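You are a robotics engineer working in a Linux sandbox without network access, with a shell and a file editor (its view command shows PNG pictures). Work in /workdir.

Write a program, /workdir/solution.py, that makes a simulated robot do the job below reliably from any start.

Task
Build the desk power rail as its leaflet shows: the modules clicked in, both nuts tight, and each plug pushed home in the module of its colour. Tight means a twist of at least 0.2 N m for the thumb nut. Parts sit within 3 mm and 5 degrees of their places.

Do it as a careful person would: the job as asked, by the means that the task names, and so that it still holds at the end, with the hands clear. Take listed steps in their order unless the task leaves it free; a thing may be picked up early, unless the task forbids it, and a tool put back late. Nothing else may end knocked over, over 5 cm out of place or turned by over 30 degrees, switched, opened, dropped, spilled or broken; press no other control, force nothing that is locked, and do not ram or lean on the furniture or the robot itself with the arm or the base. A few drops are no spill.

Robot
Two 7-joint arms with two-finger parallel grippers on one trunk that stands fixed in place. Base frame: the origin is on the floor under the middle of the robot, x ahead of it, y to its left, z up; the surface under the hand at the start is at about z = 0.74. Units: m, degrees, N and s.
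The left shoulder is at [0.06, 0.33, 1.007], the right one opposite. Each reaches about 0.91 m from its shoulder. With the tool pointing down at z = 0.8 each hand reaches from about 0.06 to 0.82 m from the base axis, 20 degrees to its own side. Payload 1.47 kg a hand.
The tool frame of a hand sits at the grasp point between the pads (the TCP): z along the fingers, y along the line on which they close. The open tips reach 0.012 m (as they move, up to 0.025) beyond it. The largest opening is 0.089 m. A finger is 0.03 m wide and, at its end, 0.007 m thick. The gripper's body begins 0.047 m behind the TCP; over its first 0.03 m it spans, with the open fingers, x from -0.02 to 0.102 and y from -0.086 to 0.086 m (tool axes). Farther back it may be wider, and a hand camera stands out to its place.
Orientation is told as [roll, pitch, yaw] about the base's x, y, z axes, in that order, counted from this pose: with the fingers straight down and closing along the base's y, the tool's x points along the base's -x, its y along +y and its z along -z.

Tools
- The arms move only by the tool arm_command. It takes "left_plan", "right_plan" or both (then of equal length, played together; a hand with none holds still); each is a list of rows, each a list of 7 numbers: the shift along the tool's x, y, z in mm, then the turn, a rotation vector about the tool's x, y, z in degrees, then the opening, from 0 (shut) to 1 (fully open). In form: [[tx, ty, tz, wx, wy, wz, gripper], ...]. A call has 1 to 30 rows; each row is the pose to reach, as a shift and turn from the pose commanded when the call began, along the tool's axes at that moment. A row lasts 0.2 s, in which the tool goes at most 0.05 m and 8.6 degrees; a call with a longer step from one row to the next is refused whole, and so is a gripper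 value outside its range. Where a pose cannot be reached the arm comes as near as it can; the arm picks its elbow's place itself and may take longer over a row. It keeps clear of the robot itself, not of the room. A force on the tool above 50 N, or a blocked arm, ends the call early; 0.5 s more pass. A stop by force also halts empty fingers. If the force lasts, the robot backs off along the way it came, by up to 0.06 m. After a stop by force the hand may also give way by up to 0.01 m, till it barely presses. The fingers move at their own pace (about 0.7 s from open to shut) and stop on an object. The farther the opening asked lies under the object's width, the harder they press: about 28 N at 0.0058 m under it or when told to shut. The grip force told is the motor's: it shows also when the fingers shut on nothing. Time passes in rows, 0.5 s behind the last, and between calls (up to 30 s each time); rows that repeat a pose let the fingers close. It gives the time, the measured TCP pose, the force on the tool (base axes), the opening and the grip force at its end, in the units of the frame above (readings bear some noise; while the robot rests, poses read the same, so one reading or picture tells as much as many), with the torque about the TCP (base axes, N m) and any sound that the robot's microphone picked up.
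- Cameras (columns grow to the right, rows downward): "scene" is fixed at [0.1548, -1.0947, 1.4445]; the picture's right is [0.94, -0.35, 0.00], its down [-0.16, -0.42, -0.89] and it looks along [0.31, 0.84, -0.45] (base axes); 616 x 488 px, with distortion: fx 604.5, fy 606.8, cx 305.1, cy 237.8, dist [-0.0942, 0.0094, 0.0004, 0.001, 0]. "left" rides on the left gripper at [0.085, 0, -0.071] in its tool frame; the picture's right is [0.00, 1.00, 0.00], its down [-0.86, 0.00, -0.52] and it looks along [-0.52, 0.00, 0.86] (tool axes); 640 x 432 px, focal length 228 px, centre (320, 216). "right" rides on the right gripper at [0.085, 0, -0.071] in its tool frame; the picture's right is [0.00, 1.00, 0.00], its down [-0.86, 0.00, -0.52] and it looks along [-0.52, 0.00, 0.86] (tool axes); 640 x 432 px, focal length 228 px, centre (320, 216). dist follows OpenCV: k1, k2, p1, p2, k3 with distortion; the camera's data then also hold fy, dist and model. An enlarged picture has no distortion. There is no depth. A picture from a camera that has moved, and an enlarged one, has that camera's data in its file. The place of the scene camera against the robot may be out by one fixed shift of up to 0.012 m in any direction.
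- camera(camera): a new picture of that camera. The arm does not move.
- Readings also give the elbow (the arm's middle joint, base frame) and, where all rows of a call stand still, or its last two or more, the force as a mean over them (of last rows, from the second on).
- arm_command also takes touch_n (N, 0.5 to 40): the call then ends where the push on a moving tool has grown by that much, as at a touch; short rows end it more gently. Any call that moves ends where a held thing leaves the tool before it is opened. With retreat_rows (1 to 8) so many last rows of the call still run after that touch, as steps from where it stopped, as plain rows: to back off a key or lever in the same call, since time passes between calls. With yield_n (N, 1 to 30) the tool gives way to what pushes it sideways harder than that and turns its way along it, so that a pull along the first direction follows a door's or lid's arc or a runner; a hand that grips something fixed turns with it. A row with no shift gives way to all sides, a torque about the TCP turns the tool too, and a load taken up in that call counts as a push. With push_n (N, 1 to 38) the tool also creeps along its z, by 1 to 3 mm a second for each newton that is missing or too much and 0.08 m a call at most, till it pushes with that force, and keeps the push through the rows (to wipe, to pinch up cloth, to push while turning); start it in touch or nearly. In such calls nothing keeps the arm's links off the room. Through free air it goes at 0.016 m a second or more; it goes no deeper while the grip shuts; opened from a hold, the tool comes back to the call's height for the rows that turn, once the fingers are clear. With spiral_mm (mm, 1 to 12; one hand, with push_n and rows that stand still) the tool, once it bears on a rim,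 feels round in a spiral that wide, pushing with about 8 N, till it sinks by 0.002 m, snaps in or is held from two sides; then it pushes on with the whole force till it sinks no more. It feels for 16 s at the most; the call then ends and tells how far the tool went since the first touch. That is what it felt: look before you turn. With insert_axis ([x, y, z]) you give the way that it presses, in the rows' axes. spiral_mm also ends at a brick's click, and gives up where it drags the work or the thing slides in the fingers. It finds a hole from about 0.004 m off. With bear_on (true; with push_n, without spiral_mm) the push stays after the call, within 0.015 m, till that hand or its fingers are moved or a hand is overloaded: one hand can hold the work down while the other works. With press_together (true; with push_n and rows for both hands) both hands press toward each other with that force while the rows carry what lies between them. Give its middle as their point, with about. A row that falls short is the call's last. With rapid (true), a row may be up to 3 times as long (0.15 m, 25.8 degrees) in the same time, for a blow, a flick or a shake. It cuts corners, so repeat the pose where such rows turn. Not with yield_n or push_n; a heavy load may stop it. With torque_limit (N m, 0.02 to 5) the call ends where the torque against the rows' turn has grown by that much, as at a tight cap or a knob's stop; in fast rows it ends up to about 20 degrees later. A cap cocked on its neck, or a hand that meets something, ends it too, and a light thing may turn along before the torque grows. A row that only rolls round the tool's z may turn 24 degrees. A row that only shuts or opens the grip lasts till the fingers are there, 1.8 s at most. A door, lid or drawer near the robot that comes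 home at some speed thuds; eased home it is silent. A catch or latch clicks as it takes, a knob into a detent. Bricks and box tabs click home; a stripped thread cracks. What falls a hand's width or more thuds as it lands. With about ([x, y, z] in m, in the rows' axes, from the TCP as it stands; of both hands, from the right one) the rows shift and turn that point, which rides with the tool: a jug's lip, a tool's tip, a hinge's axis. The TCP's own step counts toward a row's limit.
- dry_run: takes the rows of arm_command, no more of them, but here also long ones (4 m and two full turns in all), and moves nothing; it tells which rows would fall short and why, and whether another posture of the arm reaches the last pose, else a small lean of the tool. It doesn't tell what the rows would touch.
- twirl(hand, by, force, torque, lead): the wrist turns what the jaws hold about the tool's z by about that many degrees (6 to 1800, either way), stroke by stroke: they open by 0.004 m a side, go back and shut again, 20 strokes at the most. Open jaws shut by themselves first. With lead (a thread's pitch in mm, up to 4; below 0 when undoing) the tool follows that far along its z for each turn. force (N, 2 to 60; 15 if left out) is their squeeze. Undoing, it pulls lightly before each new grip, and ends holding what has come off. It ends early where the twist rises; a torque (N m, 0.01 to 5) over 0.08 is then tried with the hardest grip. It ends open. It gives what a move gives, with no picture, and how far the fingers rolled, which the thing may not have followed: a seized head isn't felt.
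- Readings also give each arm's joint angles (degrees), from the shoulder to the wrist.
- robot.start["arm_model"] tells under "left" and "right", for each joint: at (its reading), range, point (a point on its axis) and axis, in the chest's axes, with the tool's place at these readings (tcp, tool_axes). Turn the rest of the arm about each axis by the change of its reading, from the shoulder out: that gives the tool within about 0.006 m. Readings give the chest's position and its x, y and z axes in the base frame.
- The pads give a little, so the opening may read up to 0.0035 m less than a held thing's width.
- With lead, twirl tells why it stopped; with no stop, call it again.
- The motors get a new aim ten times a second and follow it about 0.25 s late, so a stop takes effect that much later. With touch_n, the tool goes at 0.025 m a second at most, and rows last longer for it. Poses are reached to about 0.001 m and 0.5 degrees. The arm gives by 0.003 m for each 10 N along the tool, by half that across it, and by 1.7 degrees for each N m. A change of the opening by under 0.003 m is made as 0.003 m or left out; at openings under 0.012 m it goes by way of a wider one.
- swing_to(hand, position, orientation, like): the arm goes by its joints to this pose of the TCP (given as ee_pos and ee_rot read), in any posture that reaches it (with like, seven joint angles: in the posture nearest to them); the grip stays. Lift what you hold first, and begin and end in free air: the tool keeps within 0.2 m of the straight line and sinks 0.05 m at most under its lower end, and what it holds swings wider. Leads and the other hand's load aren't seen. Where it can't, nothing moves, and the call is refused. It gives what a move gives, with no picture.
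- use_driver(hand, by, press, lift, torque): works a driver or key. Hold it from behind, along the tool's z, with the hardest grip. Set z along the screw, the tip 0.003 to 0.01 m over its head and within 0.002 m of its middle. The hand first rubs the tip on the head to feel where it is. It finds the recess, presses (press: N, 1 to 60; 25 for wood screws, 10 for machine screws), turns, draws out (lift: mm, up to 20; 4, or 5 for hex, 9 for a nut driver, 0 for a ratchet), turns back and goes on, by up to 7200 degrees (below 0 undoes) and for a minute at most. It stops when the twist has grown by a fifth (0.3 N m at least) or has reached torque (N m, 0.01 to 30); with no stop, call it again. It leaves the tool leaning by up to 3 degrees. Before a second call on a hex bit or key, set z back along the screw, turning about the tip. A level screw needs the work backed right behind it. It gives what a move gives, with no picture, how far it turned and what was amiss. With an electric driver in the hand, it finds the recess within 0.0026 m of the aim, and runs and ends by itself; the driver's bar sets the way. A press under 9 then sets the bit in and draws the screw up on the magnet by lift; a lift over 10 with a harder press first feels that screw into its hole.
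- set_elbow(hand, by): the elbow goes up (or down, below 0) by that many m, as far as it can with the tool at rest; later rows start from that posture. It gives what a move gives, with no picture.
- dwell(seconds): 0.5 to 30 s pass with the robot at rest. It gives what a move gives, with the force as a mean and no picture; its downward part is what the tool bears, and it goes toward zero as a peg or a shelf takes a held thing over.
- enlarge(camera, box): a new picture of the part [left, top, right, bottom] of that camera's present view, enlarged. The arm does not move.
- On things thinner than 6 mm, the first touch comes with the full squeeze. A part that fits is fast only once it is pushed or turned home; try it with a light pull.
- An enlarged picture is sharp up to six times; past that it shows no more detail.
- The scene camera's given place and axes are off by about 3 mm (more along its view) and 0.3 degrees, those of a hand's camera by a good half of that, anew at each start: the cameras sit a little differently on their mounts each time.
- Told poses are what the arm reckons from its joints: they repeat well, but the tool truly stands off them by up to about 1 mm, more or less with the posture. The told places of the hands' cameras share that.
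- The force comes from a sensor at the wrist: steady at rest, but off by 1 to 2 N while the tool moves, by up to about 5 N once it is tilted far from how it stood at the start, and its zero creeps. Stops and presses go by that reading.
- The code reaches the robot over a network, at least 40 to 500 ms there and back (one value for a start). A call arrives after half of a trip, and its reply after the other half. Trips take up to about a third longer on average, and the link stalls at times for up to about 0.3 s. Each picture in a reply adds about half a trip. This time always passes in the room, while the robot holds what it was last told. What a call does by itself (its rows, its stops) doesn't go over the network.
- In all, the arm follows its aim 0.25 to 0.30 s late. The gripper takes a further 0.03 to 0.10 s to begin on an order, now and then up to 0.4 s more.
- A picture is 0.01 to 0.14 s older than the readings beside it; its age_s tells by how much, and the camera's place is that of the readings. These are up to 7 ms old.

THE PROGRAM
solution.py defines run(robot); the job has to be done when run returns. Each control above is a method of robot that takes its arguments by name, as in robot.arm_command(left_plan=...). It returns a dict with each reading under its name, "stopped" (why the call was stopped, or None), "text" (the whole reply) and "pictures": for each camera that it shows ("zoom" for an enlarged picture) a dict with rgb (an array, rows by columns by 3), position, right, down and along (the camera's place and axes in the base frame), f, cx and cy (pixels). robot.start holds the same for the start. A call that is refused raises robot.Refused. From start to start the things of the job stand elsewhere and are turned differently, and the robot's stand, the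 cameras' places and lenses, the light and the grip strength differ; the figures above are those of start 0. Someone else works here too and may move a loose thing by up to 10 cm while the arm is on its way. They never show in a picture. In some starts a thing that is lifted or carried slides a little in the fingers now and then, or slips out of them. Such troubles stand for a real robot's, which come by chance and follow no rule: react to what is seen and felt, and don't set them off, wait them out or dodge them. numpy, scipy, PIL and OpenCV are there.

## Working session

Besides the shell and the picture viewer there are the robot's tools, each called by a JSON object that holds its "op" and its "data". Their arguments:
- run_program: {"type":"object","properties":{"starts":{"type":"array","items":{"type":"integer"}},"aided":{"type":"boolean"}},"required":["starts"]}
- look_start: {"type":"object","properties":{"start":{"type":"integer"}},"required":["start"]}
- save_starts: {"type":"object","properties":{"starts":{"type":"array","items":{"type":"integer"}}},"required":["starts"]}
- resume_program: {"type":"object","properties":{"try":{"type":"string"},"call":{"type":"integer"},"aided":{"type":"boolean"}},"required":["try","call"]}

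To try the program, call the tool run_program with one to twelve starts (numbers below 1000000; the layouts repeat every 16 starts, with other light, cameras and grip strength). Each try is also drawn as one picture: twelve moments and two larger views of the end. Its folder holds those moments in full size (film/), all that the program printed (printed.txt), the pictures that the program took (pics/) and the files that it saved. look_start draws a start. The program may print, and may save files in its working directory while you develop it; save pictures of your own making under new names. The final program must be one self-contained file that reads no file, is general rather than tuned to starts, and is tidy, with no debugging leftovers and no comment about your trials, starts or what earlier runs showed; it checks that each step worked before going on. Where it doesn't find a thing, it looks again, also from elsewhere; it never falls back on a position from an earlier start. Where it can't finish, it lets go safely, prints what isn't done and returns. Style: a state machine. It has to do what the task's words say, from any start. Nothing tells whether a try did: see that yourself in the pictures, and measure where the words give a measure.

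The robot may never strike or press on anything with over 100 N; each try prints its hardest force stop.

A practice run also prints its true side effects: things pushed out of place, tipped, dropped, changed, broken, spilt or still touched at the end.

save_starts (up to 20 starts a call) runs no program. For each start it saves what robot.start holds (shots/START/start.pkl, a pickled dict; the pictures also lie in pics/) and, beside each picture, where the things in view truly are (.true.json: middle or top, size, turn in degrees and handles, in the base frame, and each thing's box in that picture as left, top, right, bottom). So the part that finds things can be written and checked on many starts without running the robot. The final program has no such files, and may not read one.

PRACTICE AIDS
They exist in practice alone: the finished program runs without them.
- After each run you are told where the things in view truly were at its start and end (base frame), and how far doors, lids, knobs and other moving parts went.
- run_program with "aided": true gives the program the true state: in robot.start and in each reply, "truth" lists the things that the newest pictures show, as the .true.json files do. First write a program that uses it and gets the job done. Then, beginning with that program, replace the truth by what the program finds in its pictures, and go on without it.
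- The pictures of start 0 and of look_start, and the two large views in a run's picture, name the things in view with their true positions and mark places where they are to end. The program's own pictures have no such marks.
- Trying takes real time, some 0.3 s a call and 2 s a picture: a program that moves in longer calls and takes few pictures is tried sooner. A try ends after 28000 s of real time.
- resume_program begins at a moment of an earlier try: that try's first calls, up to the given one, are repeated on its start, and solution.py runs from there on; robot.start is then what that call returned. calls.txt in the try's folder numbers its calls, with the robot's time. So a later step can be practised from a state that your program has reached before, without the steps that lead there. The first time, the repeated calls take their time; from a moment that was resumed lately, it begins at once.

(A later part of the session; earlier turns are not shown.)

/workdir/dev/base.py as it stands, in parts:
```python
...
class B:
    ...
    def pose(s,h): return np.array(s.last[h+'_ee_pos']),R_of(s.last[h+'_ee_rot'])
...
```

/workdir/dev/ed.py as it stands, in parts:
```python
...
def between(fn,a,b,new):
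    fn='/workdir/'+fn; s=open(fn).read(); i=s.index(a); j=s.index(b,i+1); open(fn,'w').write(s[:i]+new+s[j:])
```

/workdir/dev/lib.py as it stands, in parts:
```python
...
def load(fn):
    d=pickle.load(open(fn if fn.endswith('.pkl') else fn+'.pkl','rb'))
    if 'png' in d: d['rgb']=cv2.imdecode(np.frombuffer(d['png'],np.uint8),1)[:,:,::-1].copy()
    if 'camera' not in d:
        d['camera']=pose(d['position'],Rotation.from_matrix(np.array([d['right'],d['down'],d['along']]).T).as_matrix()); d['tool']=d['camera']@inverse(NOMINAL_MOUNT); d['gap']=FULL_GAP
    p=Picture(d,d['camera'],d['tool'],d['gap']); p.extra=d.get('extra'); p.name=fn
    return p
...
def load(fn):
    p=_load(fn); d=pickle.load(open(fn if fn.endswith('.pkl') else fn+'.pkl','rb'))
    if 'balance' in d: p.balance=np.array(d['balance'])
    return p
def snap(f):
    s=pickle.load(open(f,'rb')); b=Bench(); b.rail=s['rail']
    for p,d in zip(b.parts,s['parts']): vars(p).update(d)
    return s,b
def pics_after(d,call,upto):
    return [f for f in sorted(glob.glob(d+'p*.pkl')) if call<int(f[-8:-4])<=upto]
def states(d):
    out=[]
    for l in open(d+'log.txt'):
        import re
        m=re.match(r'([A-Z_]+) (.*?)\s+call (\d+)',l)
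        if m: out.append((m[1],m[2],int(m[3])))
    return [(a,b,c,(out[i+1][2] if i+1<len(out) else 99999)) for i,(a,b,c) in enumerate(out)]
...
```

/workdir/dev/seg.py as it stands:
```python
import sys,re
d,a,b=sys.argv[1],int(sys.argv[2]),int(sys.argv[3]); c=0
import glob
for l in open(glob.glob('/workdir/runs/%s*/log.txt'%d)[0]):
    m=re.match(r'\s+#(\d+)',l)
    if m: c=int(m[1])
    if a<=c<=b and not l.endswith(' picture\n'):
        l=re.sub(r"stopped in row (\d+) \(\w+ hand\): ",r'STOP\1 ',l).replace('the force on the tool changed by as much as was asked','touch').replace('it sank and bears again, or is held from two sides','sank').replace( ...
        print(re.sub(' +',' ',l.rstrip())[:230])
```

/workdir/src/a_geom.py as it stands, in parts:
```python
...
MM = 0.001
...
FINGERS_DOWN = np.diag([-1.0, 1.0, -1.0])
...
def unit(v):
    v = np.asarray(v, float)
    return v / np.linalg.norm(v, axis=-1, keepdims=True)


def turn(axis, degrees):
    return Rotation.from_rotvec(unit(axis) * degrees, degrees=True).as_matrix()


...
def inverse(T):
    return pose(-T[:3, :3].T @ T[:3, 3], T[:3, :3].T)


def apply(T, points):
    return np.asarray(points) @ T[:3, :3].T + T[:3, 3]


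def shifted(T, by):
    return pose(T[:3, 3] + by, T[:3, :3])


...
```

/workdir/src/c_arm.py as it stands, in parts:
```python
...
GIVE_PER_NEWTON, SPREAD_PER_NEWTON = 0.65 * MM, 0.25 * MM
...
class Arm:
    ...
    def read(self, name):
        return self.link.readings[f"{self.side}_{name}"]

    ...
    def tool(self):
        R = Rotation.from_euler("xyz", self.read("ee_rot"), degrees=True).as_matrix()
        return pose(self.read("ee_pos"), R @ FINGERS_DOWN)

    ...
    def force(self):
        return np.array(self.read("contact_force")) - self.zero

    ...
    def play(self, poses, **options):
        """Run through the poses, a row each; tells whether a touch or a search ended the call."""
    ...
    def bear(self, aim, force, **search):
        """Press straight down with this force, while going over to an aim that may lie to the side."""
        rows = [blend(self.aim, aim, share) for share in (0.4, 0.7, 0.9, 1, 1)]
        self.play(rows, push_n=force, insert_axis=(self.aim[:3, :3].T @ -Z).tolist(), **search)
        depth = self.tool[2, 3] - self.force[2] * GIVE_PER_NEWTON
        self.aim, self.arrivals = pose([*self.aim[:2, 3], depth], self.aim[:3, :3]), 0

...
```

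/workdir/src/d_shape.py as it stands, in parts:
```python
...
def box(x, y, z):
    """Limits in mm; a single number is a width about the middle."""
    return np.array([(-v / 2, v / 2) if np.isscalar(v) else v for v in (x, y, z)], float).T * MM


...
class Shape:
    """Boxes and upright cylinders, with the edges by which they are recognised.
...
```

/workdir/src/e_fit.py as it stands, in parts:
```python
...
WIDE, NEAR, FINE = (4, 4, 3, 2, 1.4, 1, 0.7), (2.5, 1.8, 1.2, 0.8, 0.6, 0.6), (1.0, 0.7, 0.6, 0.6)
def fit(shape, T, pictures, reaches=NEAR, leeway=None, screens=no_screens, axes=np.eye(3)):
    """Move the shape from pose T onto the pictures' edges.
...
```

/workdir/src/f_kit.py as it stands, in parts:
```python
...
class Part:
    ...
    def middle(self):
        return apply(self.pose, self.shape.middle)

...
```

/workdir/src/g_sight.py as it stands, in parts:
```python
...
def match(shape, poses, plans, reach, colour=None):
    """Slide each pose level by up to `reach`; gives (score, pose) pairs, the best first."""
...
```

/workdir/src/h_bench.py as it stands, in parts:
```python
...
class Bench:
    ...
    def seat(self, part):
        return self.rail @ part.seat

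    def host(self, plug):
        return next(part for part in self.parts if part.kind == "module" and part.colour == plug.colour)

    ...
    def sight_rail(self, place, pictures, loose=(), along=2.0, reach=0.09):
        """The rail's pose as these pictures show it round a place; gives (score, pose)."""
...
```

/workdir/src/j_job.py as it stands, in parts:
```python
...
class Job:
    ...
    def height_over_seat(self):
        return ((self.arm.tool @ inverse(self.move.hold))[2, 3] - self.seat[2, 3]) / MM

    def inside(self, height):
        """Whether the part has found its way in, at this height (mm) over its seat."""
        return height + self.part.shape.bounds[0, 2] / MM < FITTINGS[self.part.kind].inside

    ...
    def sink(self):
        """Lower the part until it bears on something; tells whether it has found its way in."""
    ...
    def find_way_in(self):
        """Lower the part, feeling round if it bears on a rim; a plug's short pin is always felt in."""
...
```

```bash
cd /workdir; sed -n 1,32p dev/wrap.py | cut -c1-260; ls runs/015_start55 | grep -v -E '^[ps][0-9]'; grep -h -i "spiral\|went\|sank" runs/015_start55/printed.txt runs/015_start55/notes.txt 2>/dev/null | head -5 | cut -c1-600; grep -h "^STOP\|  STOP" runs/015*/log.txt | sort | uniq -c | cut -c1-500 | head -20
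```

```text
# ---- development logging
import pickle, time, traceback, os
_LOG = open('log.txt', 'w')
_S = dict(calls=0, job=None, truth={}, t0=time.time())
np.set_printoptions(precision=1, suppress=True, linewidth=250)
def say(*a): print(*a, file=_LOG, flush=True)
def _notes(reply):
    return [l[:150] for l in reply['text'].split('\n') if l and not l.startswith(('left_', 'right_', 'time', 'chest')) and 'joints allow' not in l]
def _p(T): return '%s r%s' % (T[:3, 3] / MM, rotvec(T[:3, :3]))
_call = Link.__call__
def _logged(self, name, **k):
    _S['calls'] += 1
    r = _call(self, name, **k)
    job = _S['job']
    for t in r.get('truth', []): _S['truth'].setdefault(t['name'], {}); _S['last'] = r['truth']
    if name in ('camera', 'enlarge'): return r
    side = k.get('hand') or ('left' if 'left_plan' in k else 'right')
    g = lambda n: r[f'{side}_{n}']
    opts = {a: (np.round(b, 2).tolist() if not isinstance(b, str) else b) for a, b in k.items() if not a.endswith('_plan') and a not in ('hand', 'like', 'position', 'orientation', 'insert_axis')}
    n = [x.replace('; the commanded pose', '|').split('|')[0] for x in _notes(r)]
    say('    #%d t%.0f %s %s%s %s' % (_S['calls'], r['time'], side[0], name[:3], len(k.get(side + '_plan', [])), opts or ''), np.array(g('ee_pos')) / MM, g('ee_rot'), 'F', g('contact_force'), 'gap %.1f' % (g('finger_gap') / MM), 'J', np.round(g('joint angles')
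    return r
Link.__call__ = _logged
_wrap = Arm.wrap
def _keep(self, shot):
    p = _wrap(self, shot); p.name = 'p%04d' % _S['calls']
    pickle.dump(dict(f=p.f, cx=p.centre[0], cy=p.centre[1], camera=p.camera, tool=p.tool, gap=p.gap, balance=self.balance, extra=_S.pop('last', None),
                     png=cv2.imencode('.png', p.rgb[:, :, ::-1])[1].tobytes()), open(p.name + '.pkl', 'wb'))
    say('    #%d picture' % _S['calls'])
    return p
calls.txt
film
film.png
log.txt
pics
printed.txt
solution.py
```

```bash
cd /workdir; grep -h "spiral_mm" runs/01[45]*/log.txt | sed 's/.*J \[[^]]*\]//' | sed 's/[-0-9.]\+/N/g' | sort | uniq -c | cut -c1-420; grep -h -o ".\{80\}commanded pose.\{0,160\}" -r runs/00*/printed.txt runs/01*/printed.txt | sed 's/[-0-9.]\+/N/g' | sort | uniq -c | head; cat src/i_plan.py | sed -n 1,135p
```

```text
      1  ['the left tool went since the first touch: [N, N, N]', 'heard: snap', 'stopped in row N (left hand): it sank and bears again, or is held from two sides']
     22  ['the left tool went since the first touch: [N, N, N]', 'stopped in row N (left hand): it sank and bears again, or is held from two sides']
     37  ['the left tool went since the first touch: [N, N, N]']
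     14  ['the right tool went since the first touch: [N, N, N]', 'stopped in row N (right hand): it sank and bears again, or is held from two sides']
     22  ['the right tool went since the first touch: [N, N, N]']


# ------------------------------------------------------ planning grasps and moves

PAD_WIDTH, HOVER = 32.6 * MM, 45 * MM
LEAN_RANGE, DROP_ANGLE = (-35, 64), 15

# For each kind of part: the axes along which the fingers may close as it goes in, how far the hand may
# lean then, and the heights (mm) above its seat at which it is lined up, under which its lowest point has
# found the way in, and under which it is home.
Fitting = collections.namedtuple("Fitting", "axes lean entry inside home")
FITTINGS = {"module": Fitting("y", 16, 32, 10.5, 1.8), "block": Fitting("xy", 21, 42, 6, 5),
            "fascia": Fitting("y", 11, 29, 2.2, 2.2), "nut": Fitting("xy", 26, 17, 8.5, 1.8),
            "plug": Fitting("xy", 61, 21, -1.5, 2.2)}

# `hold` is the tool's pose in the part's frame, `goal` the pose that the part is to be given.
Move = collections.namedtuple("Move", "part arm hold width opening goal final")


def hand_boxes(gap, opening=None):
    return np.concatenate([finger_boxes(gap, opening), HAND_BOXES])


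def tilts(poses):
    return np.degrees(np.arccos(np.clip(-poses[..., 2, 2], -1, 1)))


def raised(poses, height):
    return np.array([shifted(T, height * way_out(T)) for T in poses])


@functools.cache
def holds(shape):
    """For each line along which the fingers can close: its name, the width, tool poses and their costs."""
    if shape is NUT:
        lines = [("x", turn(Z, yaw), 25.2 * MM, box(0, 1, (5, 15))) for yaw in range(0, 180, 30)]
    elif shape is FASCIA:
        lines = [("y", turn(Z, 90), 52 * MM, box(0, 50, (0, 11)))]
    else:
        size = shape.bounds[1] - shape.bounds[0]
        lines = []
        for axis, name in enumerate("xy" if shape.rounding or shape is SWITCH else "xyz"):
            wide = np.array([b for b in shape.boxes if axis == 2 or b[1, axis] - b[0, axis] > size[axis] - 1.5 * MM])
            face = np.array([wide[:, 0].min(axis=0), wide[:, 1].max(axis=0)])
            lines.append((name, np.roll(np.eye(3), -axis, axis=1), size[axis], np.roll(face, -axis, axis=1)))
    groups = []
    for name, axes, width, face in lines:
        centre, size = axes @ face.mean(axis=0), face[1] - face[0]
        points = np.array(list(itertools.product([0], *[np.linspace(-0.47, 0.47, 14)] * 2))) * size @ axes.T
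        shifts = np.array(list(itertools.product(np.arange(-10.5, 11, 1.75), [0], np.arange(-14, 12, 1.5)))) * MM
        poses, costs = [], []
        for side, spin in itertools.product((1, -1), range(0, 360, 5)):
            closing, approach = side * axes[:, 0], turn(axes[:, 0], spin) @ -axes[:, 2]
            R = np.column_stack([np.cross(closing, approach), closing, approach])
            local = points @ R - shifts[:, None]
            cover = ((np.abs(local[..., 0]) < PAD_WIDTH / 2) & (local[..., 2] < 0)).mean(axis=1)
            keep = cover > (0.32 if shape is NUT else 0.2)
            poses += [pose(centre + R @ (shift - tip_depth(width) * Z), R) for shift in shifts[keep]]
            costs += list(1.5 * np.maximum(0.7 - cover[keep], 0) + np.abs(shifts[keep] / MM) @ [0.02, 0, 0.004])
        groups.append((name, width, np.array(poses), np.array(costs)))
    return groups


def best_of_each_turn(poses, costs):
    """Indices of the cheapest pose for each rotation, the cheapest first."""
    order = np.argsort(costs)
    keys = np.round(poses[order, :3, :3].reshape(len(order), 9), 3) + 0.0
    return order[np.sort(np.unique(keys, axis=0, return_index=True)[1])]


def tightness(gaps):
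    """The cost of passing close to things; infinite where the hand would touch."""
    return np.where(gaps > 1.2 * MM, 0.8 * (1 - np.minimum(gaps / (4.5 * MM), 1)), np.inf)


class Planner:
    """Chooses grasps, resting places, viewpoints and routes that are clear and in reach."""

    def __init__(self, bench, arms):
        self.bench, self.arms = bench, arms
        self.chance, self.whim = np.random.default_rng(0), 0.0

    def vary(self, count):
        """Noise on costs, so that a retry is not the same try again."""
        return self.whim * self.chance.random(count)

    @staticmethod
    def strain(arm, poses, height=HOVER):
        """The cost of an arm's posture at these poses and above them; infinite out of reach or by the other arm."""
        slack = arm.chain.solve(np.concatenate([poses, raised(poses, height)]))[1].reshape(2, -1).min(axis=0)
        parked = np.linspace(arm.chain.shoulder, arm.home[:3, 3], 6)[:, :2] * [1, -1]
        hand = np.array([poses[:, :2, 3] - back * poses[:, :2, 2] for back in (0, 0.25)])
        elbow_room = np.linalg.norm(hand[:, :, None] - parked, axis=-1).min(axis=(0, 2))
        slack = np.minimum(slack, (elbow_room - 0.17) / (4 * MM))
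        return np.where(slack > 5, np.maximum(30 - slack, 0) / 30, np.inf)

    def grasps(self, part, margin):
        """The clear grasps of a part where it lies, in groups as `holds` gives them."""
        room = self.bench.room(part)
        for name, width, poses, costs in holds(part.shape):
            tools = part.pose @ poses
            tips = tools[:, 2, 3] + tip_depth(width) * tools[:, 2, 2] - np.abs(tools[:, 2, 0]) * (PAD_WIDTH / 2 - 2 * MM)
            keep = (tilts(tools) < 62) & (np.abs(tools[:, 2, 1]) < 0.62) & (tips > part.shape.lowest(part.pose))
            if keep.any():
                tools = tools[keep]
                cost = costs[keep] + tightness(room.clearance(hand_boxes(width, width + margin), tools, 5 * MM))
                cost += 0.012 * tilts(tools) + np.abs(tools[:, 2, 1]) + self.vary(len(cost))
                if np.isfinite(cost).any():
                    yield name, width, poses[keep][np.isfinite(cost)], cost[np.isfinite(cost)]

    def seats(self, part):
        """The poses in which a part counts as being in its place."""
        step = 30 if part.kind == "nut" else 360 if part.label or part.kind == "plug" else 180
        return [self.bench.seat(part) @ pose(R=turn(Z, yaw)) for yaw in range(0, 360, step)]

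    def direct(self, part, grasps, margin):
        """The best move that takes a part straight to its seat, or None."""
        fitting, room, options = FITTINGS[part.kind], self.bench.room(part), []
        for (name, width, poses, costs), seat in itertools.product(grasps, self.seats(part)):
            keep = tilts(seat @ poses) < fitting.lean
            if name in fitting.axes and keep.any():
                tools = seat @ poses[keep]
                cost = costs[keep] + tightness(room.clearance(hand_boxes(width, width + 8 * MM), tools, 5 * MM))
                cost += 0.05 * tilts(tools) - 0.15 * tools[:, :3, 0] @ seat[:3, 0] * (part.kind == "module")
                options += [(cost[i], poses[keep][i], width, seat) for i in best_of_each_turn(tools, cost) if np.isfinite(cost[i])]
        options = sorted(options, key=first)[:150]
        if not options:
            return None
        costs, poses, widths, seats = map(np.array, zip(*options))
        totals = np.array([costs + self.strain(arm, part.pose @ poses) + 1.5 * self.strain(arm, seats @ poses)
                           + 0.3 * (arm.sign * part.pose[1, 3] < 0) for arm in self.arms])
        a, i = np.unravel_index(totals.argmin(), totals.shape)
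        if np.isfinite(totals[a, i]):
            return Move(part, self.arms[a], poses[i], widths[i], widths[i] + margin, seats[i], True)
```

```bash
cd /workdir; python3 dev/seg.py 015_start62 822 895 | cut -c1-300 | sed 's/J \[[^]]*\]//' | grep -v "gap 88.7"
```

```text
 #823 t2198 l arm9 [645.9 65.2 903.6] [-0.2,15.0,-180.0] F [-0.1,-0.3,0.4] gap 88.8 
 located [709.8 145.2 793.6] tilt 0 head -90 True
PLAN video stick call 824 t2198 real 2959
 move video stick left final w26 lean 0>0 goal [ 530.5 -134.9 790.3] r[ 0. 0. -90.1]
PICK video stick call 824 t2198 real 2962
 #825 t2205 l arm16 [709.9 147.1 859.6] [-0.3,0.0,89.8] F [-0.3,-0.6,0.5] gap 39.7 
 pose_under_hand 0.81 moved [ 0.1 0.1 -0.1]
 #827 t2207 l arm4 [709.9 147.3 840. ] [-0.3,-0.1,89.8] F [-0.4,-0.6,0.6] gap 39.7 
 #828 t2210 l arm6 {T: 5} [709.9 147.5 814. ] [-0.3,-0.1,89.8] F [-0.2,-0.6,0.4] gap 39.7 
 #829 t2211 l arm1 [709.9 147.5 814.8] [-0.3,-0.1,89.8] F [-0.1,-0.7,0.6] gap 26.0 
 #830 t2213 l arm5 [709.5 147.5 836.3] [-0.3,-0.1,89.8] F [-0.3,-0.7,0.2] gap 26.0 
ALIGN video stick call 830 t2213 real 2975
 #831 t2220 l arm27 [ 530.1 -132.3 863.7] [0.0,-0.2,89.9] F [-0.2,-0.6,0.6] gap 26.0 
 held_pose 0.82 shift(tool) [-0.2 -0. 0.1] r[ 0. -0.1 -0. ]
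 sight_rail 0.58 off [1. 0.2 0.1] r[ 0. -0. -0.1]
 #833 t2222 l arm3 [ 531.9 -132.2 852.1] [0.0,-0.2,89.9] F [-0.2,-0.3,0.3] gap 26.0 
 held_pose 0.67 shift(tool) [-0.5 0. 1.2] r[-0. -0.4 0. ]
 sight_rail 0.59 off [0.9 0.4 0.1] r[ 0. -0. -0.]
 #835 t2225 l arm1 [ 531.7 -133.1 849.8] [0.1,0.3,89.9] F [-0.2,-0.5,0.4] gap 26.0 
INSERT video stick call 835 t2225 real 2997
 height_over_seat 21.6
 #836 t2226 l arm5 {T: 5} [ 531.5 -132.8 835.4] [-0.2,0.4,89.9] F [0.0,-0.4,0.4] gap 26.0  ['STOP5 touch']
 height_over_seat 7.2
 #837 t2228 l arm5 {P: 8} [ 531.4 -132.7 835.2] [-0.4,0.6,89.9] F [-1.6,0.7,7.7] gap 26.0 
 height_over_seat 7.0
 #838 t2245 l arm5 {P: 10,S: 2.5} [ 532.4 -133.5 833.9] [0.6,0.3,89.5] F [-6.6,4.4,8.8] gap 26.0  ['the left went: [0.0009,-0.0007,-0.0012]']
 #839 t2247 l arm2 [ 532.6 -133.7 834. ] [0.8,-0.1,89.9] F [-6.1,3.6,1.8] gap 26.0 
 height_over_seat 5.8
 #840 t2264 l arm5 {P: 10,S: 5} [ 529.5 -131.2 834.2] [-0.1,1.7,92.4] F [-6.1,-5.5,8.6] gap 26.0  ['the left went: [-0.0033,0.0025,0.0]']
 #841 t2266 l arm2 [ 529. -129.9 834.4] [-0.6,2.0,92.4] F [0.3,-11.1,-0.1] gap 26.0 
 height_over_seat 6.2
 #842 t2267 l arm5 {P: 2} [ 528.7 -129.5 834.4] [-0.8,2.4,92.3] F [1.3,-12.8,2.0] gap 26.0 
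 height_over_seat 6.3
 #843 t2270 l arm6 [ 530.5 -120.7 860.7] [-0.5,0.6,92.9] F [-0.1,-0.5,0.2] gap 26.0 
ALIGN video stick call 843 t2270 real 3127
 #844 t2271 l arm2 [ 532.5 -123.2 862.2] [-0.6,0.7,92.9] F [0.2,-0.6,0.4] gap 26.0 
 #845 t2272 l arm3 [ 530.2 -133.7 864.7] [0.0,0.4,90.0] F [0.0,-0.6,0.4] gap 26.0 
 held_pose 0.56 shift(tool) [-0.1 0. 5.9] r[-0. -0.4 -0. ]
 sight_rail 0.59 off [-0.7 0.9 0.1] r[ 0. -0. -0.2]
 #847 t2275 l arm2 [ 530.3 -132.3 858.6] [0.3,0.9,89.8] F [-0.2,-0.5,0.7] gap 26.0 
 held_pose 0.47 shift(tool) [ 0.4 -0. -1.5] r[ 0. 12.2 -0. ]
 sight_rail 0.46 off [-0.5 1.1 0.2] r[ 0. -0. -0.2]
 #849 t2278 l arm5 [ 530.1 -131.1 854.1] [-0.1,-11.5,89.5] F [0.1,-0.4,0.5] gap 26.0 
INSERT video stick call 849 t2278 real 3148
 height_over_seat 21.3
 #850 t2280 l arm5 {T: 5} [ 530.3 -130.9 837. ] [-0.1,-11.4,89.5] F [-0.5,-0.5,1.1] gap 26.0  ['STOP5 touch']
 height_over_seat 4.2
 #851 t2297 l arm5 {P: 10,S: 2.5} [ 528.3 -133.6 836.8] [-0.7,-11.1,88.9] F [3.6,-2.1,6.8] gap 26.0  ['the left went: [-0.0021,-0.0023,-0.0001]']
 #852 t2299 l arm2 [ 525.4 -133.9 836.7] [0.0,-11.5,89.9] F [1.4,0.6,3.3] gap 26.0 
 height_over_seat 3.9
 #853 t2300 l arm5 {P: 6} [ 525.4 -133.9 836.8] [0.0,-11.4,89.8] F [0.3,0.8,6.5] gap 26.0 
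 #854 t2302 l arm5 {P: 15} [ 525.2 -133.5 836.7] [-0.2,-11.1,89.9] F [0.8,0.0,14.1] gap 26.0 
 #855 t2304 l arm5 {P: 22} [ 525. -133.1 836.9] [-0.5,-10.9,90.0] F [1.3,0.8,21.5] gap 26.0 
 #856 t2306 l arm5 {P: 28} [ 524.9 -132.7 836.8] [-0.7,-10.5,90.0] F [0.7,-0.1,27.3] gap 26.0 
 #857 t2308 l arm5 {P: 33} [ 524.7 -133.2 835.8] [-0.9,-10.3,90.0] F [0.8,-0.6,31.7] gap 26.0 
 #858 t2310 l arm5 {P: 38} [ 524.7 -134.1 829.7] [-1.1,-10.0,90.0] F [2.9,-3.1,32.5] gap 26.0 
 #859 t2312 l arm5 {P: 2} [ 522.2 -134.7 829.1] [-0.2,-11.4,89.9] F [2.7,0.5,4.8] gap 26.0 
 #860 t2314 l arm1 [ 521.9 -134.8 829. ] [-0.2,-11.5,89.9] F [-0.2,-0.5,0.6] gap 34.0 
 #861 t2316 l arm6 [ 520.4 -135.1 871.2] [0.1,-11.5,89.8] F [-0.1,-0.5,0.5] gap 34.0 
 #862 t2317 l arm2 [ 524.4 -134.2 871.4] [0.1,-11.5,89.8] F [-0.2,-0.5,0.6] gap 34.0 
VERIFY video stick call 862 t2317 real 3245
 #863 t2322 l arm20 [361.3 421. 999. ] [0.2,0.2,179.9] F [-0.2,-0.7,0.6] gap 34.0 
 #864 t2325 r arm12 [ 467.4 -215.3 916.5] [0.0,15.2,179.9] F [0.2,0.0,-0.1] gap 88.8 
 #866 t2328 r arm9 [467. -54.7 917.3] [0.0,15.2,179.9] F [0.1,0.0,0.0] gap 88.8 
 sight_rail 0.51 off [-1.3 0.6 0.5] r[-0. 0. -0.4]
 offset_from_seat None
SURVEY video stick call 867 t2328 real 3255
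 #868 t2334 r arm17 [ 553.2 -10.5 1010.9] [-0.4,15.2,89.9] F [-0.2,0.0,1.3] gap 88.8 
 #870 t2338 r arm9 [ 588.4 -132.7 1009.7] [-0.3,15.2,89.9] F [-0.3,-0.1,1.1] gap 88.8 
 #872 t2341 r arm9 [ 588.4 -273.2 1009.2] [0.0,14.9,90.0] F [-0.3,0.0,1.2] gap 88.8 
 #874 t2344 r arm9 [ 587.9 -402. 1009.7] [0.0,14.9,90.0] F [-0.5,-0.3,1.1] gap 88.8 
 #876 t2349 r arm17 [ 359.5 -419.6 999.1] [-0.2,0.5,-179.9] F [-0.6,-0.3,0.6] gap 88.8 
 #877 t2354 l arm18 [ 589.3 22.4 1010.6] [-0.2,15.2,-90.3] F [0.1,-0.4,0.6] gap 34.0 
 #878 t2355 l arm1 [ 589.2 22.7 1010.6] [-0.2,15.2,-90.3] F [0.1,-0.5,0.7] gap 88.4 
 #880 t2358 l arm9 [ 589.8 163.1 1010.3] [-0.2,14.9,-90.3] F [0.1,-0.6,0.5] gap 88.4 
 #882 t2362 l arm9 [ 589.4 303.2 1009.7] [-0.3,14.9,-90.2] F [0.0,-0.5,0.7] gap 88.4 
 #884 t2365 l arm9 [ 589.1 433. 1010.5] [0.1,14.8,-90.1] F [-0.1,-0.5,0.6] gap 88.4 
 examine video stick 0.59 [ 488.5 -157.5 776.4] tilt 42
 examine video stick 0.34 [ 535.6 -132.3 797.6] tilt 173
 examine video stick 0.38 [ 532.2 -132.5 794.9] tilt 88
 examine video stick 0.34 [ 535.6 -132.3 797.6] tilt 173
 survey [('video stic',[488,-157,776])]
CHOOSE video stick call 885 t2365 real 3291
LOCATE video stick call 885 t2365 real 3291
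 #886 t2380 l arm17 [360.2 419.7 998.7] [0.1,-0.1,-179.9] F [-0.2,-0.6,0.8] gap 88.4 
 #887 t2383 r arm11 [ 425.1 -237.2 885.3] [0.0,15.2,179.7] F [0.1,-0.1,0.1] gap 88.8 
 #889 t2386 r arm9 [425. -76.9 886.1] [0.0,15.2,179.8] F [0.1,-0.4,0.0] gap 88.8 
 examine video stick 0.48 [ 492.4 -153.6 782.7] tilt 136
 located [ 492.4 -153.6 782.7] tilt 136 head -178 False
PLAN video stick call 890 t2386 real 3306
 move video stick right transfer w26 lean 53>0 goal [ 398.8 -142.9 745.1] r[-23.5 -87.8 -23.5]
PICK video stick call 890 t2386 real 3308
 #891 t2398 r arm26 [ 460.3 -124.5 848.8] [16.9,-42.5,-22.3] F [0.3,-0.3,-1.1] gap 39.9 
 #892 t2400 r arm8 [ 469.8 -137.6 838.3] [-31.5,-45.7,42.7] F [-0.1,-0.3,-1.7] gap 39.9 
 pose_under_hand 0.66 moved [ 3. 1.1 -0.4]
 #894 t2402 r arm4 [ 475.7 -144.8 819.2] [-31.8,-45.3,43.9] F [0.3,-0.1,-1.4] gap 39.9 
 #895 t2405 r arm6 {T: 5} [ 478.7 -152.8 796.4] [-31.8,-45.3,43.8] F [-0.4,-0.3,-1.6] gap 39.9 
```

```bash
cd /workdir; cat > dev/t51.py <<'E'
# plug insertions: first touch against the place where it sank; host module offset by sight
exec(open('/workdir/dev/lib.py').read())
import re
for d in sorted(glob.glob('/workdir/runs/%s_*/'%sys.argv[1])):
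    L=open(d+'log.txt').read().split('\n'); S=states(d); done=set()
    rows={}
    for l in L:
        m=re.match(r'\s+#(\d+) t\d+ \w (\w+) (\{.*?\})? ?\[\s*([-\d.]+)\s+([-\d.]+)\s+([-\d.]+)\s*\] \[(.*?)\] F \[(.*?)\] gap ([\d.]+)',l)
        if m: rows[int(m[1])]=(m[3] or '',np.array([float(m[i]) for i in (4,5,6)]),np.array(eval(m[7])),np.array(eval(m[8])),float(m[9]),l)
    for st,name,a,e in S:
        if st!='INSERT' or not any(k in name for k in sys.argv[2:]) or name in done: continue
        done.add(name)
        s,b=snap(d+'s%04d_INSERT.pkl'%a); part=b.parts[s['part']]; hold=s['move'][2]; seat=s['job']['seat']
        zero=s['arms'][s['arm']]['zero']
        def tip(r):
            T=pose(r[1]*MM,Rotation.from_euler('xyz',r[2],degrees=True).as_matrix()@FINGERS_DOWN)
            return apply(inverse(seat)@T@inverse(hold),[0,0,part.shape.bounds[0,2]])/MM
        R=[rows[k] for k in range(a+1,e+1) if k in rows]
        sn=[i for i,r in enumerate(R) if 'snap' in r[5]]
        out=[]
        for f in pics_after(d,a-4,a):
            p=load(f); load_=p.tool@inverse(hold); host=b.host(part)
            sc,rail=b.sight_rail(seat[:3,3],[p],[(part.shape,load_)])
            scr=lambda _: [(part.shape,load_,1.5*MM),(p.fingers,p.tool,1.5*MM)]+[(q.shape,rail@q.seat,0.3*MM) for q in b.parts if q.placed and q is not host]
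            T,s2=fit(host.shape,rail@host.seat,[p],NEAR[2:],(1,1,0.01,0.01,0.01,0.5),scr)
            port=Shape([box(1,1,(-60,-59))],marks=[host.shape.marks],bare=True); 
            T3,s3=fit(port,rail@host.seat,[p],NEAR[2:],(1,1,0.01,0.01,0.01,0.01),scr)
            out.append('host %s %.2f port %s %.2f'%(((inverse(rail@host.seat)@T)[:2,3]/MM).round(1),s2,((inverse(rail@host.seat)@T3)[:2,3]/MM).round(1),s3))
        end=[r for r in R if "'push_n': 2}" in r[0]]
        sp=[r for r in R if 'spiral' in r[0]]
        fin=end[0] if end and sn else sp[0] if sp else None
        print(d[-12:-1],name[:5],'yaw %4.0f w%.0f'%(R[0][2][2],R[0][4]),'touch',tip(R[0]).round(1),'end',None if fin is None else tip(fin).round(1),'F',None if fin is None else ((fin[3]-zero)@seat[:3,:3])[:2].round(0),'*' if sn else ' ',out[-1])
E
export OMP_NUM_THREADS=1 OPENBLAS_NUM_THREADS=1; python3 dev/t51.py '01[45]' video > /tmp/a.txt & python3 dev/t51.py '01[45]' "usb stick" > /tmp/b.txt; wait; grep -v "w45" /tmp/a.txt /tmp/b.txt -h
```

```text
014_start35 usb s yaw   90 w18 touch [ 0.  -0.  -0.5] end [ -0.1   0.9 -10.5] F [-1. -1.] * host [-0.   0.3] 0.76 port [0.1 0.2] 0.79Traceback (most recent call last):
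  File "/workdir/dev/t51.py", line 13, in <module>
    s,b=snap(d+'s%04d_INSERT.pkl'%a); part=b.parts[s['part']]; hold=s['move'][2]; seat=s['job']['seat']
        ~~~~^^^^^^^^^^^^^^^^^^^^^^^^
  File "<string>", line 136, in snap
  File "/workdir/src/h_bench.py", line 50, in __init__
    self.rail, self.parts, self.decoys = None, leaflet_parts(), []
                                               ~~~~~~~~~~~~~^^
  File "/workdir/src/f_kit.py", line 95, in leaflet_parts
    Part("usb module", "module", "orange", port(5.8, 13.3), 57.5, FLOOR, label="end"),
                                           ~~~~^^^^^^^^^^^
TypeError: 'Shape' object is not callable
Traceback (most recent call last):
  File "/workdir/dev/t51.py", line 13, in <module>
    s,b=snap(d+'s%04d_INSERT.pkl'%a); part=b.parts[s['part']]; hold=s['move'][2]; seat=s['job']['seat']
        ~~~~^^^^^^^^^^^^^^^^^^^^^^^^
  File "<string>", line 136, in snap
  File "/workdir/src/h_bench.py", line 50, in __init__
    self.rail, self.parts, self.decoys = None, leaflet_parts(), []
                                               ~~~~~~~~~~~~~^^
  File "/workdir/src/f_kit.py", line 95, in leaflet_parts
    Part("usb module", "module", "orange", port(5.8, 13.3), 57.5, FLOOR, label="end"),
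                                           ~~~~^^^^^^^^^^^
TypeError: 'Shape' object is not callable
```

```bash
cd /workdir; sed -i 's/port=Shape/prt=Shape/; s/fit(port,/fit(prt,/' dev/t51.py; export OMP_NUM_THREADS=1 OPENBLAS_NUM_THREADS=1; python3 dev/t51.py '01[45]' "video stick" tester > /tmp/a.txt & python3 dev/t51.py '01[45]' "usb stick" charger > /tmp/b.txt; wait; cat /tmp/a.txt /tmp/b.txt | sort -k2,2 -s
```

```text
014_start35 netwo yaw -180 w14 touch [0.5 0.8 0.8] end [ -0.2   0.4 -11.9] F [-0. -0.] * host [-0.1  0.2] 0.44 port [-0.2  0.2] 0.64
014_start36 netwo yaw   90 w16 touch [-0.4  0.1  0.2] end [  0.4   0.7 -11.7] F [-1. -1.] * host [0.2 0.1] 0.56 port [-0.5 -0. ] 0.68
014_start38 netwo yaw  -90 w16 touch [-0.6  0.4  1. ] end [ -0.1   0.4 -11.2] F [ 0. -0.] * host [0.  0.2] 0.84 port [0.1 0.2] 0.77
014_start41 netwo yaw  180 w14 touch [-0.1  0.3 -5.2] end [  0.3   0.7 -11.5] F [-0.  2.] * host [0.1 0.2] 0.57 port [0.1 0.1] 0.69
014_start45 netwo yaw -180 w14 touch [ 0.1  0.4 -0.2] end [  0.3   0.7 -12. ] F [-1.  0.] * host [0.1 0.1] 0.69 port [0.2 0.1] 0.92
014_start47 netwo yaw -180 w14 touch [ 0.9  0.9 -6. ] end [  1.1   1.4 -11.2] F [-1. -0.] * host [0.  0.1] 0.27 port [0.  0.1] 0.51
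015_start55 netwo yaw  -90 w16 touch [0.6 0.1 2.4] end [ -0.7  -0.1 -10.5] F [-1. -2.] * host [ 0.1 -0.1] 0.72 port [ 0.2 -0.2] 0.80
015_start56 netwo yaw  180 w14 touch [-0.1  0.2 -5.3] end [ -0.3  -1.7 -11.7] F [2. 2.] * host [-0. -0.] 0.62 port [-0.1  0. ] 0.80
015_start58 netwo yaw -180 w14 touch [ 0.4  1.3 -6.3] end [  0.1   1.9 -11.6] F [ 3. -2.] * host [-0.  0.] 0.73 port [-0.   0.1] 0.74
015_start59 netwo yaw  180 w14 touch [-0.1  0.3 -6. ] end [ -0.2  -0.1 -11.5] F [0. 2.] * host [-0.   0.1] 0.75 port [-0.   0.1] 0.81
015_start62 netwo yaw -180 w14 touch [0.4 0.4 0.9] end [  0.1   0.3 -11.6] F [-1. -3.] * host [-0.  -0.3] 0.55 port [ 0.  -0.2] 0.67
015_start63 netwo yaw -180 w14 touch [ 0.5  0.2 -6. ] end [  0.5  -0.1 -11.4] F [5. 4.] * host [ 0.5 -0.2] 0.67 port [-0.1 -0.1] 0.52
014_start35 red c yaw   90 w36 touch [-0.5  1.1 -5.7] end [ -0.2   1.4 -16.4] F [-1. -1.] * host [ 0.  -0.2] 0.57 port [ 0.  -0.1] 0.44
014_start36 red c yaw  -90 w36 touch [ 0.5  0.5 -6.3] end [  0.3   1.1 -15.3] F [-1. -1.] * host [0.1 0. ] 0.65 port [ 0.2 -0. ] 0.49
014_start38 red c yaw   90 w36 touch [-0.1  0.3 -4.5] end [  1.3   0.9 -20.1] F [-2.  1.] * host [0.5 0.2] 0.68 port [-0.1  0.1] 0.54
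014_start41 red c yaw   90 w36 touch [ 0.7 -0.2  1.2] end [-1.7  0.8 -4.4] F [0. 0.]   host [0.5 0.1] 0.56 port [-0.2 -0.2] 0.43
014_start43 red c yaw  -90 w36 touch [-0.   0.1 -6.6] end [  0.1   1.3 -15.2] F [-1. -2.] * host [-0.   0.1] 0.63 port [-0.1 -0.2] 0.49
014_start45 red c yaw   90 w36 touch [-0.3  0.6 -3.8] end [  0.2   1.2 -15.4] F [-1.  4.] * host [-0.1  0.1] 0.74 port [ 0.1 -0.1] 0.53
014_start47 red c yaw   90 w36 touch [-1.9  0.5 -4.5] end [ -1.7   1.4 -16.2] F [-1. -0.] * host [ 0.1 -0. ] 0.55 port [0. 0.] 0.46
015_start55 red c yaw   90 w36 touch [ 0.   0.4 -3.6] end [  0.1   1.  -15.6] F [-2. -5.] * host [-0.  -0.2] 0.66 port [ 0.3 -0.1] 0.52
015_start56 red c yaw   90 w36 touch [-0.4  0.6 -4.3] end [ -0.5   0.2 -16.3] F [-2. -2.] * host [-0.   0.1] 0.59 port [0.1 0.1] 0.50
015_start58 red c yaw  180 w24 touch [ 0.2  0.4 -8.3] end [  0.2   0.2 -16.4] F [-1. -0.] * host [ 0.  -0.1] 0.63 port [-0.1  0.2] 0.33
015_start59 red c yaw   90 w36 touch [-0.6  0.6 -4.2] end [ -0.4   0.  -16. ] F [-0.  1.] * host [-0.2  0.2] 0.67 port [0.1 0.2] 0.56
015_start62 red c yaw   90 w36 touch [-0.4  0.2 -7.7] end [ -0.3  -0.4 -16.5] F [-1. -1.] * host [-0.2  0.2] 0.64 port [ 0.1 -0.2] 0.54
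015_start63 red c yaw  -90 w36 touch [-0.3  0.2 -6.8] end [ -0.2   0.7 -16.6] F [5. 3.] * host [-0.  0.] 0.55 port [-0.3 -0.2] 0.50
014_start35 usb s yaw   90 w18 touch [ 0.  -0.  -0.5] end [ -0.1   0.9 -10.5] F [-1. -1.] * host [-0.   0.3] 0.76 port [0.1 0.2] 0.79
014_start36 usb s yaw   90 w18 touch [ 0.5  0.3 -4. ] end [ 0.6  0.6 -9.5] F [-2. -2.] * host [-0.1  0. ] 0.92 port [-0.1 -0.1] 0.92
014_start38 usb s yaw  -90 w18 touch [-0.1  0.5 -0.9] end [  2.1   1.  -16.8] F [-1. -1.] * host [0.1 0.1] 0.86 port [0.1 0.1] 0.78
014_start41 usb s yaw  -90 w18 touch [ 0.3  0.5 -1.6] end [  0.7   0.9 -11. ] F [-0. -1.] * host [0.  0.1] 0.84 port [ 0. -0.] 0.78
014_start43 usb s yaw   90 w18 touch [ 0.6 -0.1 -3.6] end None F None   host [-0.1  0.3] 0.79 port [-0.1  0.3] 0.73
014_start45 usb s yaw   90 w18 touch [ 1.   0.4 -3.6] end [ 1.3  1.1 -8.7] F [-0.  0.] * host [0.2 0. ] 0.80 port [ 0.2 -0.1] 0.91
014_start47 usb s yaw -180 w9 touch [-0.7  0.1 -1.6] end [ -0.5  -0.1 -11.3] F [-1. -1.] * host [0.1 0.2] 0.42 port [-0.2  0.2] 0.56
015_start55 usb s yaw  180 w9 touch [-0.2  0.1 -3.9] end [ -0.   -0.9 -10.3] F [-1. -1.] * host [-0.2 -0.4] 0.65 port [ 0.  -0.2] 0.59
015_start56 usb s yaw  180 w9 touch [-0.3  0.6 -1.2] end [-0.1  1.3 -9.5] F [-3. -8.] * host [ 0.1 -0. ] 0.67 port [-0.1  0. ] 0.60
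015_start58 usb s yaw  180 w9 touch [ 0.4  0.6 -0.6] end [ 0.1  0.5 -4.2] F [1. 3.]   host [ 0.1 -0. ] 0.79 port [-0.1  0.1] 0.63
015_start59 usb s yaw  -90 w18 touch [ 0.7  0.8 -4.9] end [  0.5   0.4 -10.6] F [1. 1.] * host [ 0.1 -0. ] 0.79 port [0. 0.] 0.72
015_start62 usb s yaw   90 w18 touch [-0.3 -0.  -0.3] end [ 0.1  0.8 -9.6] F [-4. -8.] * host [-0.1  0.1] 0.80 port [-0.  -0.3] 0.87
015_start63 usb s yaw  -90 w18 touch [-0.3  0.5 -3.1] end [-0.3 -0.2 -9.9] F [0. 0.] * host [-0.1  0. ] 0.65 port [-0.2 -0. ] 0.78
014_start35 video yaw   90 w26 touch [-0.6  1.  -1.4] end [-0.3  1.1 -9.2] F [-0. -1.] * host [-0.1  0.3] 0.81 port [-0.1  0.2] 0.91
014_start36 video yaw  -90 w26 touch [ 0.   0.3 -0.8] end [ 0.5  0.9 -8.3] F [-0.  1.] * host [0.1 0. ] 0.89 port [ 0.1 -0. ] 0.88
014_start38 video yaw   90 w26 touch [-0.6  0.5 -0. ] end [  3.    0.5 -10.7] F [ 0. -0.] * host [-0.1  0.1] 0.74 port [-0.1 -0.2] 0.73
014_start41 video yaw   90 w26 touch [-0.4  0.2  0.2] end [  2.5   0.4 -11.3] F [ 0. -1.] * host [-0.  0.] 0.88 port [-0.1  0. ] 0.93
014_start45 video yaw  -90 w26 touch [0.1 0.8 0.4] end [ 0.5  0.7 -8.3] F [-1. -1.] * host [-0.  0.] 0.90 port [ 0.  -0.1] 0.89
014_start47 video yaw   90 w26 touch [ 0.3  0.3 -1.3] end None F None   host [-0. -0.] 0.76 port [0.  0.1] 0.85
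015_start55 video yaw  -90 w26 touch [ 0.7 -0.  -0.5] end [ 0.8 -0.7 -3.7] F [-2.  5.]   host [-0.   0.2] 0.80 port [-0.1 -0.2] 0.80
015_start56 video yaw   90 w26 touch [-0.   0.7 -0.9] end [ 0.1  0.4 -8.8] F [0. 1.] * host [0.1 0.1] 0.85 port [ 0.1 -0.1] 0.89
015_start58 video yaw -180 w12 touch [ 0.3  0.7 -1.5] end [ 0.6  0.3 -3. ] F [-3. -8.]   host [ 0.2 -0. ] 0.78 port [ 0. -0.] 0.70
015_start59 video yaw   90 w26 touch [-0.3  0.6 -0.4] end [-0.  -0.  -3.7] F [-3.  4.]   host [0.  0.2] 0.88 port [0.  0.1] 0.95
015_start62 video yaw   90 w26 touch [-0.1  0.2 -1.3] end [ 0.5  0.4 -2.8] F [-5. -6.]   host [0.  0.2] 0.82 port [ 0.  -0.2] 0.94
015_start63 video yaw   90 w26 touch [-0.3  0.7 -1.9] end [-0.8 -0.8 -9.3] F [1. 1.] * host [ 0.  -0.3] 0.87 port [ 0. -0.] 0.92
```

```bash
cd /workdir; python3 - <<'E'
exec(open('/workdir/dev/ed.py').read())
between('src/c_arm.py','    def bear(self','    def set_opening','''    def bear(self, rows, force):
        """Press straight down with this force, while going through rows that may lead to the side."""
        self.play(rows, push_n=force, insert_axis=(self.aim[:3, :3].T @ -Z).tolist())
        depth = self.tool[2, 3] - self.force[2] * GIVE_PER_NEWTON
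        self.aim, self.arrivals = pose([*self.aim[:2, 3], depth], self.aim[:3, :3]), 0

    def sidestep(self, shift):
        return [shifted(self.aim, share * shift) for share in (0.4, 0.7, 0.9, 1, 1)]

    def push(self, force, aside=0.0):
        """Press down, making up for the arm's outward give under load and easing off what presses sideways."""
        load = self.force * (self.force[2] > 1)
        inward = unit((self.chain.shoulder - self.aim[:3, 3]) * [1, 1, 0])
        shift = inward * SPREAD_PER_NEWTON * (force - load[2]) + load * [1, 1, 0] * 0.3 * MM
        self.bear(self.sidestep(shift + aside), force)

    def rub(self, radius):
        """Press down lightly and go round in a spiral, out to this radius (mm) and back to the middle."""
        radii = radius * MM * (1 - np.abs(np.linspace(-1, 1, round(10 * radius))))
        self.bear([shifted(self.aim, r * turn(Z, 45 * k) @ X) for k, r in enumerate([*radii[1:], 0])], 8)

    def unload(self):
        """Take back the arm's wind-up after a push."""
        self.bear(self.sidestep((self.tool - self.aim)[:3, 3] * [1, 1, 0]), 2)

''')
between('src/j_job.py','    def find_way_in','    def push_home','''    def find_way_in(self):
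        """Lower the part, feeling round if it bears on a rim; a plug's short pin is always felt in."""
        kind = self.part.kind
        found = self.sink() and kind != "plug"
        for radius, margin in () if kind == "module" else ((3, 0.9), (4.5, 0.4), (6, 0)):
            if not found:
                self.arm.push(8)
                self.arm.rub(radius)
                found = self.inside(self.height_over_seat() + margin) if kind == "plug" else self.sink()
        return found

''')
E
cat dev/ed.py; sed -n '/def bear/,/def set_opening/p' src/c_arm.py | tail -5; python3 dev/seg.py 015_start62 890 1130 | grep -v "^ #" | grep -v "sight_rail\|^CHOOSE\|^PLAN\|^PICK\|^RECOVER" | cut -c1-130 | sed 's/video stick //; s/ real .*//' | awk '{printf "%s |", $0} /^(LOCATE|INSERT|VERIFY|SURVEY)/{print ""}' | sed 's/height_over_seat/h/g; s/shift(tool)//g'
```

```text
def sub(fn,a,b,n=1):
    fn='/workdir/'+fn; s=open(fn).read(); assert a in s,(fn,a); open(fn,'w').write(s.replace(a,b,n))
def between(fn,a,b,new):
    fn='/workdir/'+fn; s=open(fn).read(); i=s.index(a); j=s.index(b,i+1); open(fn,'w').write(s[:i]+new+s[j:])
    def unload(self):
        """Take back the arm's wind-up after a push."""
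        self.bear(self.sidestep((self.tool - self.aim)[:3, 3] * [1, 1, 0]), 2)

    def set_opening(self, gap):
 examine 0.48 [ 492.4 -153.6 782.7] tilt 136 | located [ 492.4 -153.6 782.7] tilt 136 head -178 False | move right transfer w26 lean 53>0 goal [ 398.8 -142.9 745.1] r[-23.5 -87.8 -23.5] | pose_under_hand 0.66 moved [ 3. 1.1 -0.4] |SET_DOWN call 897 t2408 | held_pose 0.81  [-0.7 0.1 -0.3] r[0. 0. 0.] |LOCATE call 902 t2420 |
 examine 0.46 [ 383.9 -133.6 745.7] tilt 90 | located [ 383.9 -133.6 745.7] tilt 90 head 127 False | move right final w26 lean 60>30 goal [ 529.9 -134.6 790.3] r[ 0. 0. -90.1] | pose_under_hand 0.68 moved [ 0.9 -0.7 0. ] |ALIGN call 917 t2458 | held_pose 0.87  [-0.4 -0.1 -0.4] r[ 0.1 -0. -0.1] | held_pose 0.79  [ 0.1 -0. -0.1] r[ 0. 0. -0.] |INSERT call 922 t2469 |
 h 21.0 | h 8.0 | h 7.9 | h 6.9 | h 6.1 | h 6.0 |ALIGN call 930 t2514 | held_pose 0.42  [-0.5 0.2 -0.7] r[-0. 0. 0.] | held_pose 0.55  [-0.2 0.1 -0. ] r[-0. -0. 0.] |INSERT call 937 t2528 |
 h 20.8 | h 8.6 | h 8.4 | h 4.3 | h 3.1 |VERIFY call 950 t2582 |
 offset_from_seat None |SURVEY call 955 t2592 |
 examine 0.56 [ 525.3 -124.5 793.3] tilt 90 | examine 0.56 [ 525.3 -124.5 793.3] tilt 90 | examine 0.33 [ 524.7 -115.3 791.4] tilt 134 | survey [('video stic',[525,-125,793])] |LOCATE call 972 t2626 |
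 examine 0.51 [ 525.5 -124.4 795.7] tilt 90 | located [ 525.5 -124.4 795.7] tilt 90 head -96 False | move right final w26 lean 50>40 goal [ 530.1 -135. 790.3] r[ 0. 0. -90.1] | pose_under_hand 0.59 moved [ 0.3 -0.2 0. ] |ALIGN call 983 t2660 | held_pose 0.96  [ 0.2 0.1 -0.4] r[-0.1 0. 0.1] | held_pose 0.84  [ 0.2 0. -0. ] r[-0. 0. 0.] |INSERT call 988 t2670 |
 h 21.1 | h 8.6 | h 8.3 | h 8.2 | h 5.7 | h 5.7 |ALIGN call 996 t2715 | held_pose 0.88  [-0.1 -0.3 -0.3] r[ 0.1 0. -0.1] | !!SETBACK ALIGN the part has shifted too far in the fingers | held_pose 0.93  [ 0.1 -0.1 -0.1] r[ 0.1 0. -0.1] |SET_DOWN call 1002 t2728 | held_pose 0.83  [-0.1 0. 0.2] r[ 0.1 -0. -0.1] |LOCATE call 1007 t2740 |
 examine 0.42 [385. -35.4 746.9] tilt 87 | located [385. -35.4 746.9] tilt 87 head -128 False | move right final w26 lean 57>30 goal [ 530.1 -135. 790.3] r[ 0. 0. -90.1] | pose_under_hand 0.68 moved [-0.2 0.2 -0.2] |ALIGN call 1024 t2780 | held_pose 0.80  [0.1 0.2 0.7] r[-0. -0. 0.] | held_pose 0.89  [-0.3 0.1 0.3] r[-0. -0. 0.] |INSERT call 1029 t2791 |
 h 21.5 | h 8.1 | h 8.1 | h 5.7 | h 3.3 |VERIFY call 1045 t2851 |
 offset_from_seat None |SURVEY call 1050 t2860 |
 examine 0.56 [ 627.9 -129.7 770.3] tilt 90 | examine 0.33 [ 535.6 -132.2 798.8] tilt 173 | examine 0.35 [ 535.7 -136.1 798.6] tilt 171 | examine 0.60 [ 535.1 -131.1 791.6] tilt 11 | survey [('video stic',[628,-130,770])] |LOCATE call 1067 t2895 |
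 examine 0.60 [ 626.8 -129.9 770.5] tilt 90 | located [ 626.8 -129.9 770.5] tilt 90 head -89 False | move right final w12 lean 50>40 goal [ 529.6 -134.7 790.3] r[ 0. 0. -90.1] | pose_under_hand 0.79 moved [ 0.3 -0.4 0. ] |ALIGN call 1078 t2926 | held_pose 0.80  [0.2 0.1 0.1] r[-0.1 -0. 0. ] | held_pose 0.92  [0. 0. 0.] r[-0. -0. 0.] |INSERT call 1083 t2937 |
 h 21.0 | h 8.7 | h 8.3 | h 5.7 | h 5.2 | h 4.5 | h 4.4 |ALIGN call 1092 t2984 | !!SETBACK ALIGN the part slipped from the fingers |SURVEY call 1094 t2990 |
 examine 0.60 [ 471.7 -224.1 763.2] tilt 90 | examine 0.54 [ 534.9 -131. 792.2] tilt 9 | examine 0.52 [ 537.5 -131.1 792. ] tilt 8 | examine 0.53 [ 534.9 -131. 792.1] tilt 9 | survey [('video stic',[472,-224,763])] |LOCATE call 1112 t3026 |
 examine 0.51 [ 470.5 -224.6 763.1] tilt 90 | located [ 470.5 -224.6 763.1] tilt 90 head 47 False | move right transfer w26 lean 0>0 goal [ 370.7 -143. 745.1] r[-23.5 87.8 23.5] | pose_under_hand 0.66 moved [ 0.5 -0.9 0.1] |SET_DOWN call 1123 t3054 | held_pose 0.74  [-0.5 -0. 0.1] r[0. 0.1 0. ] |LOCATE call 1128 t3063 |
```

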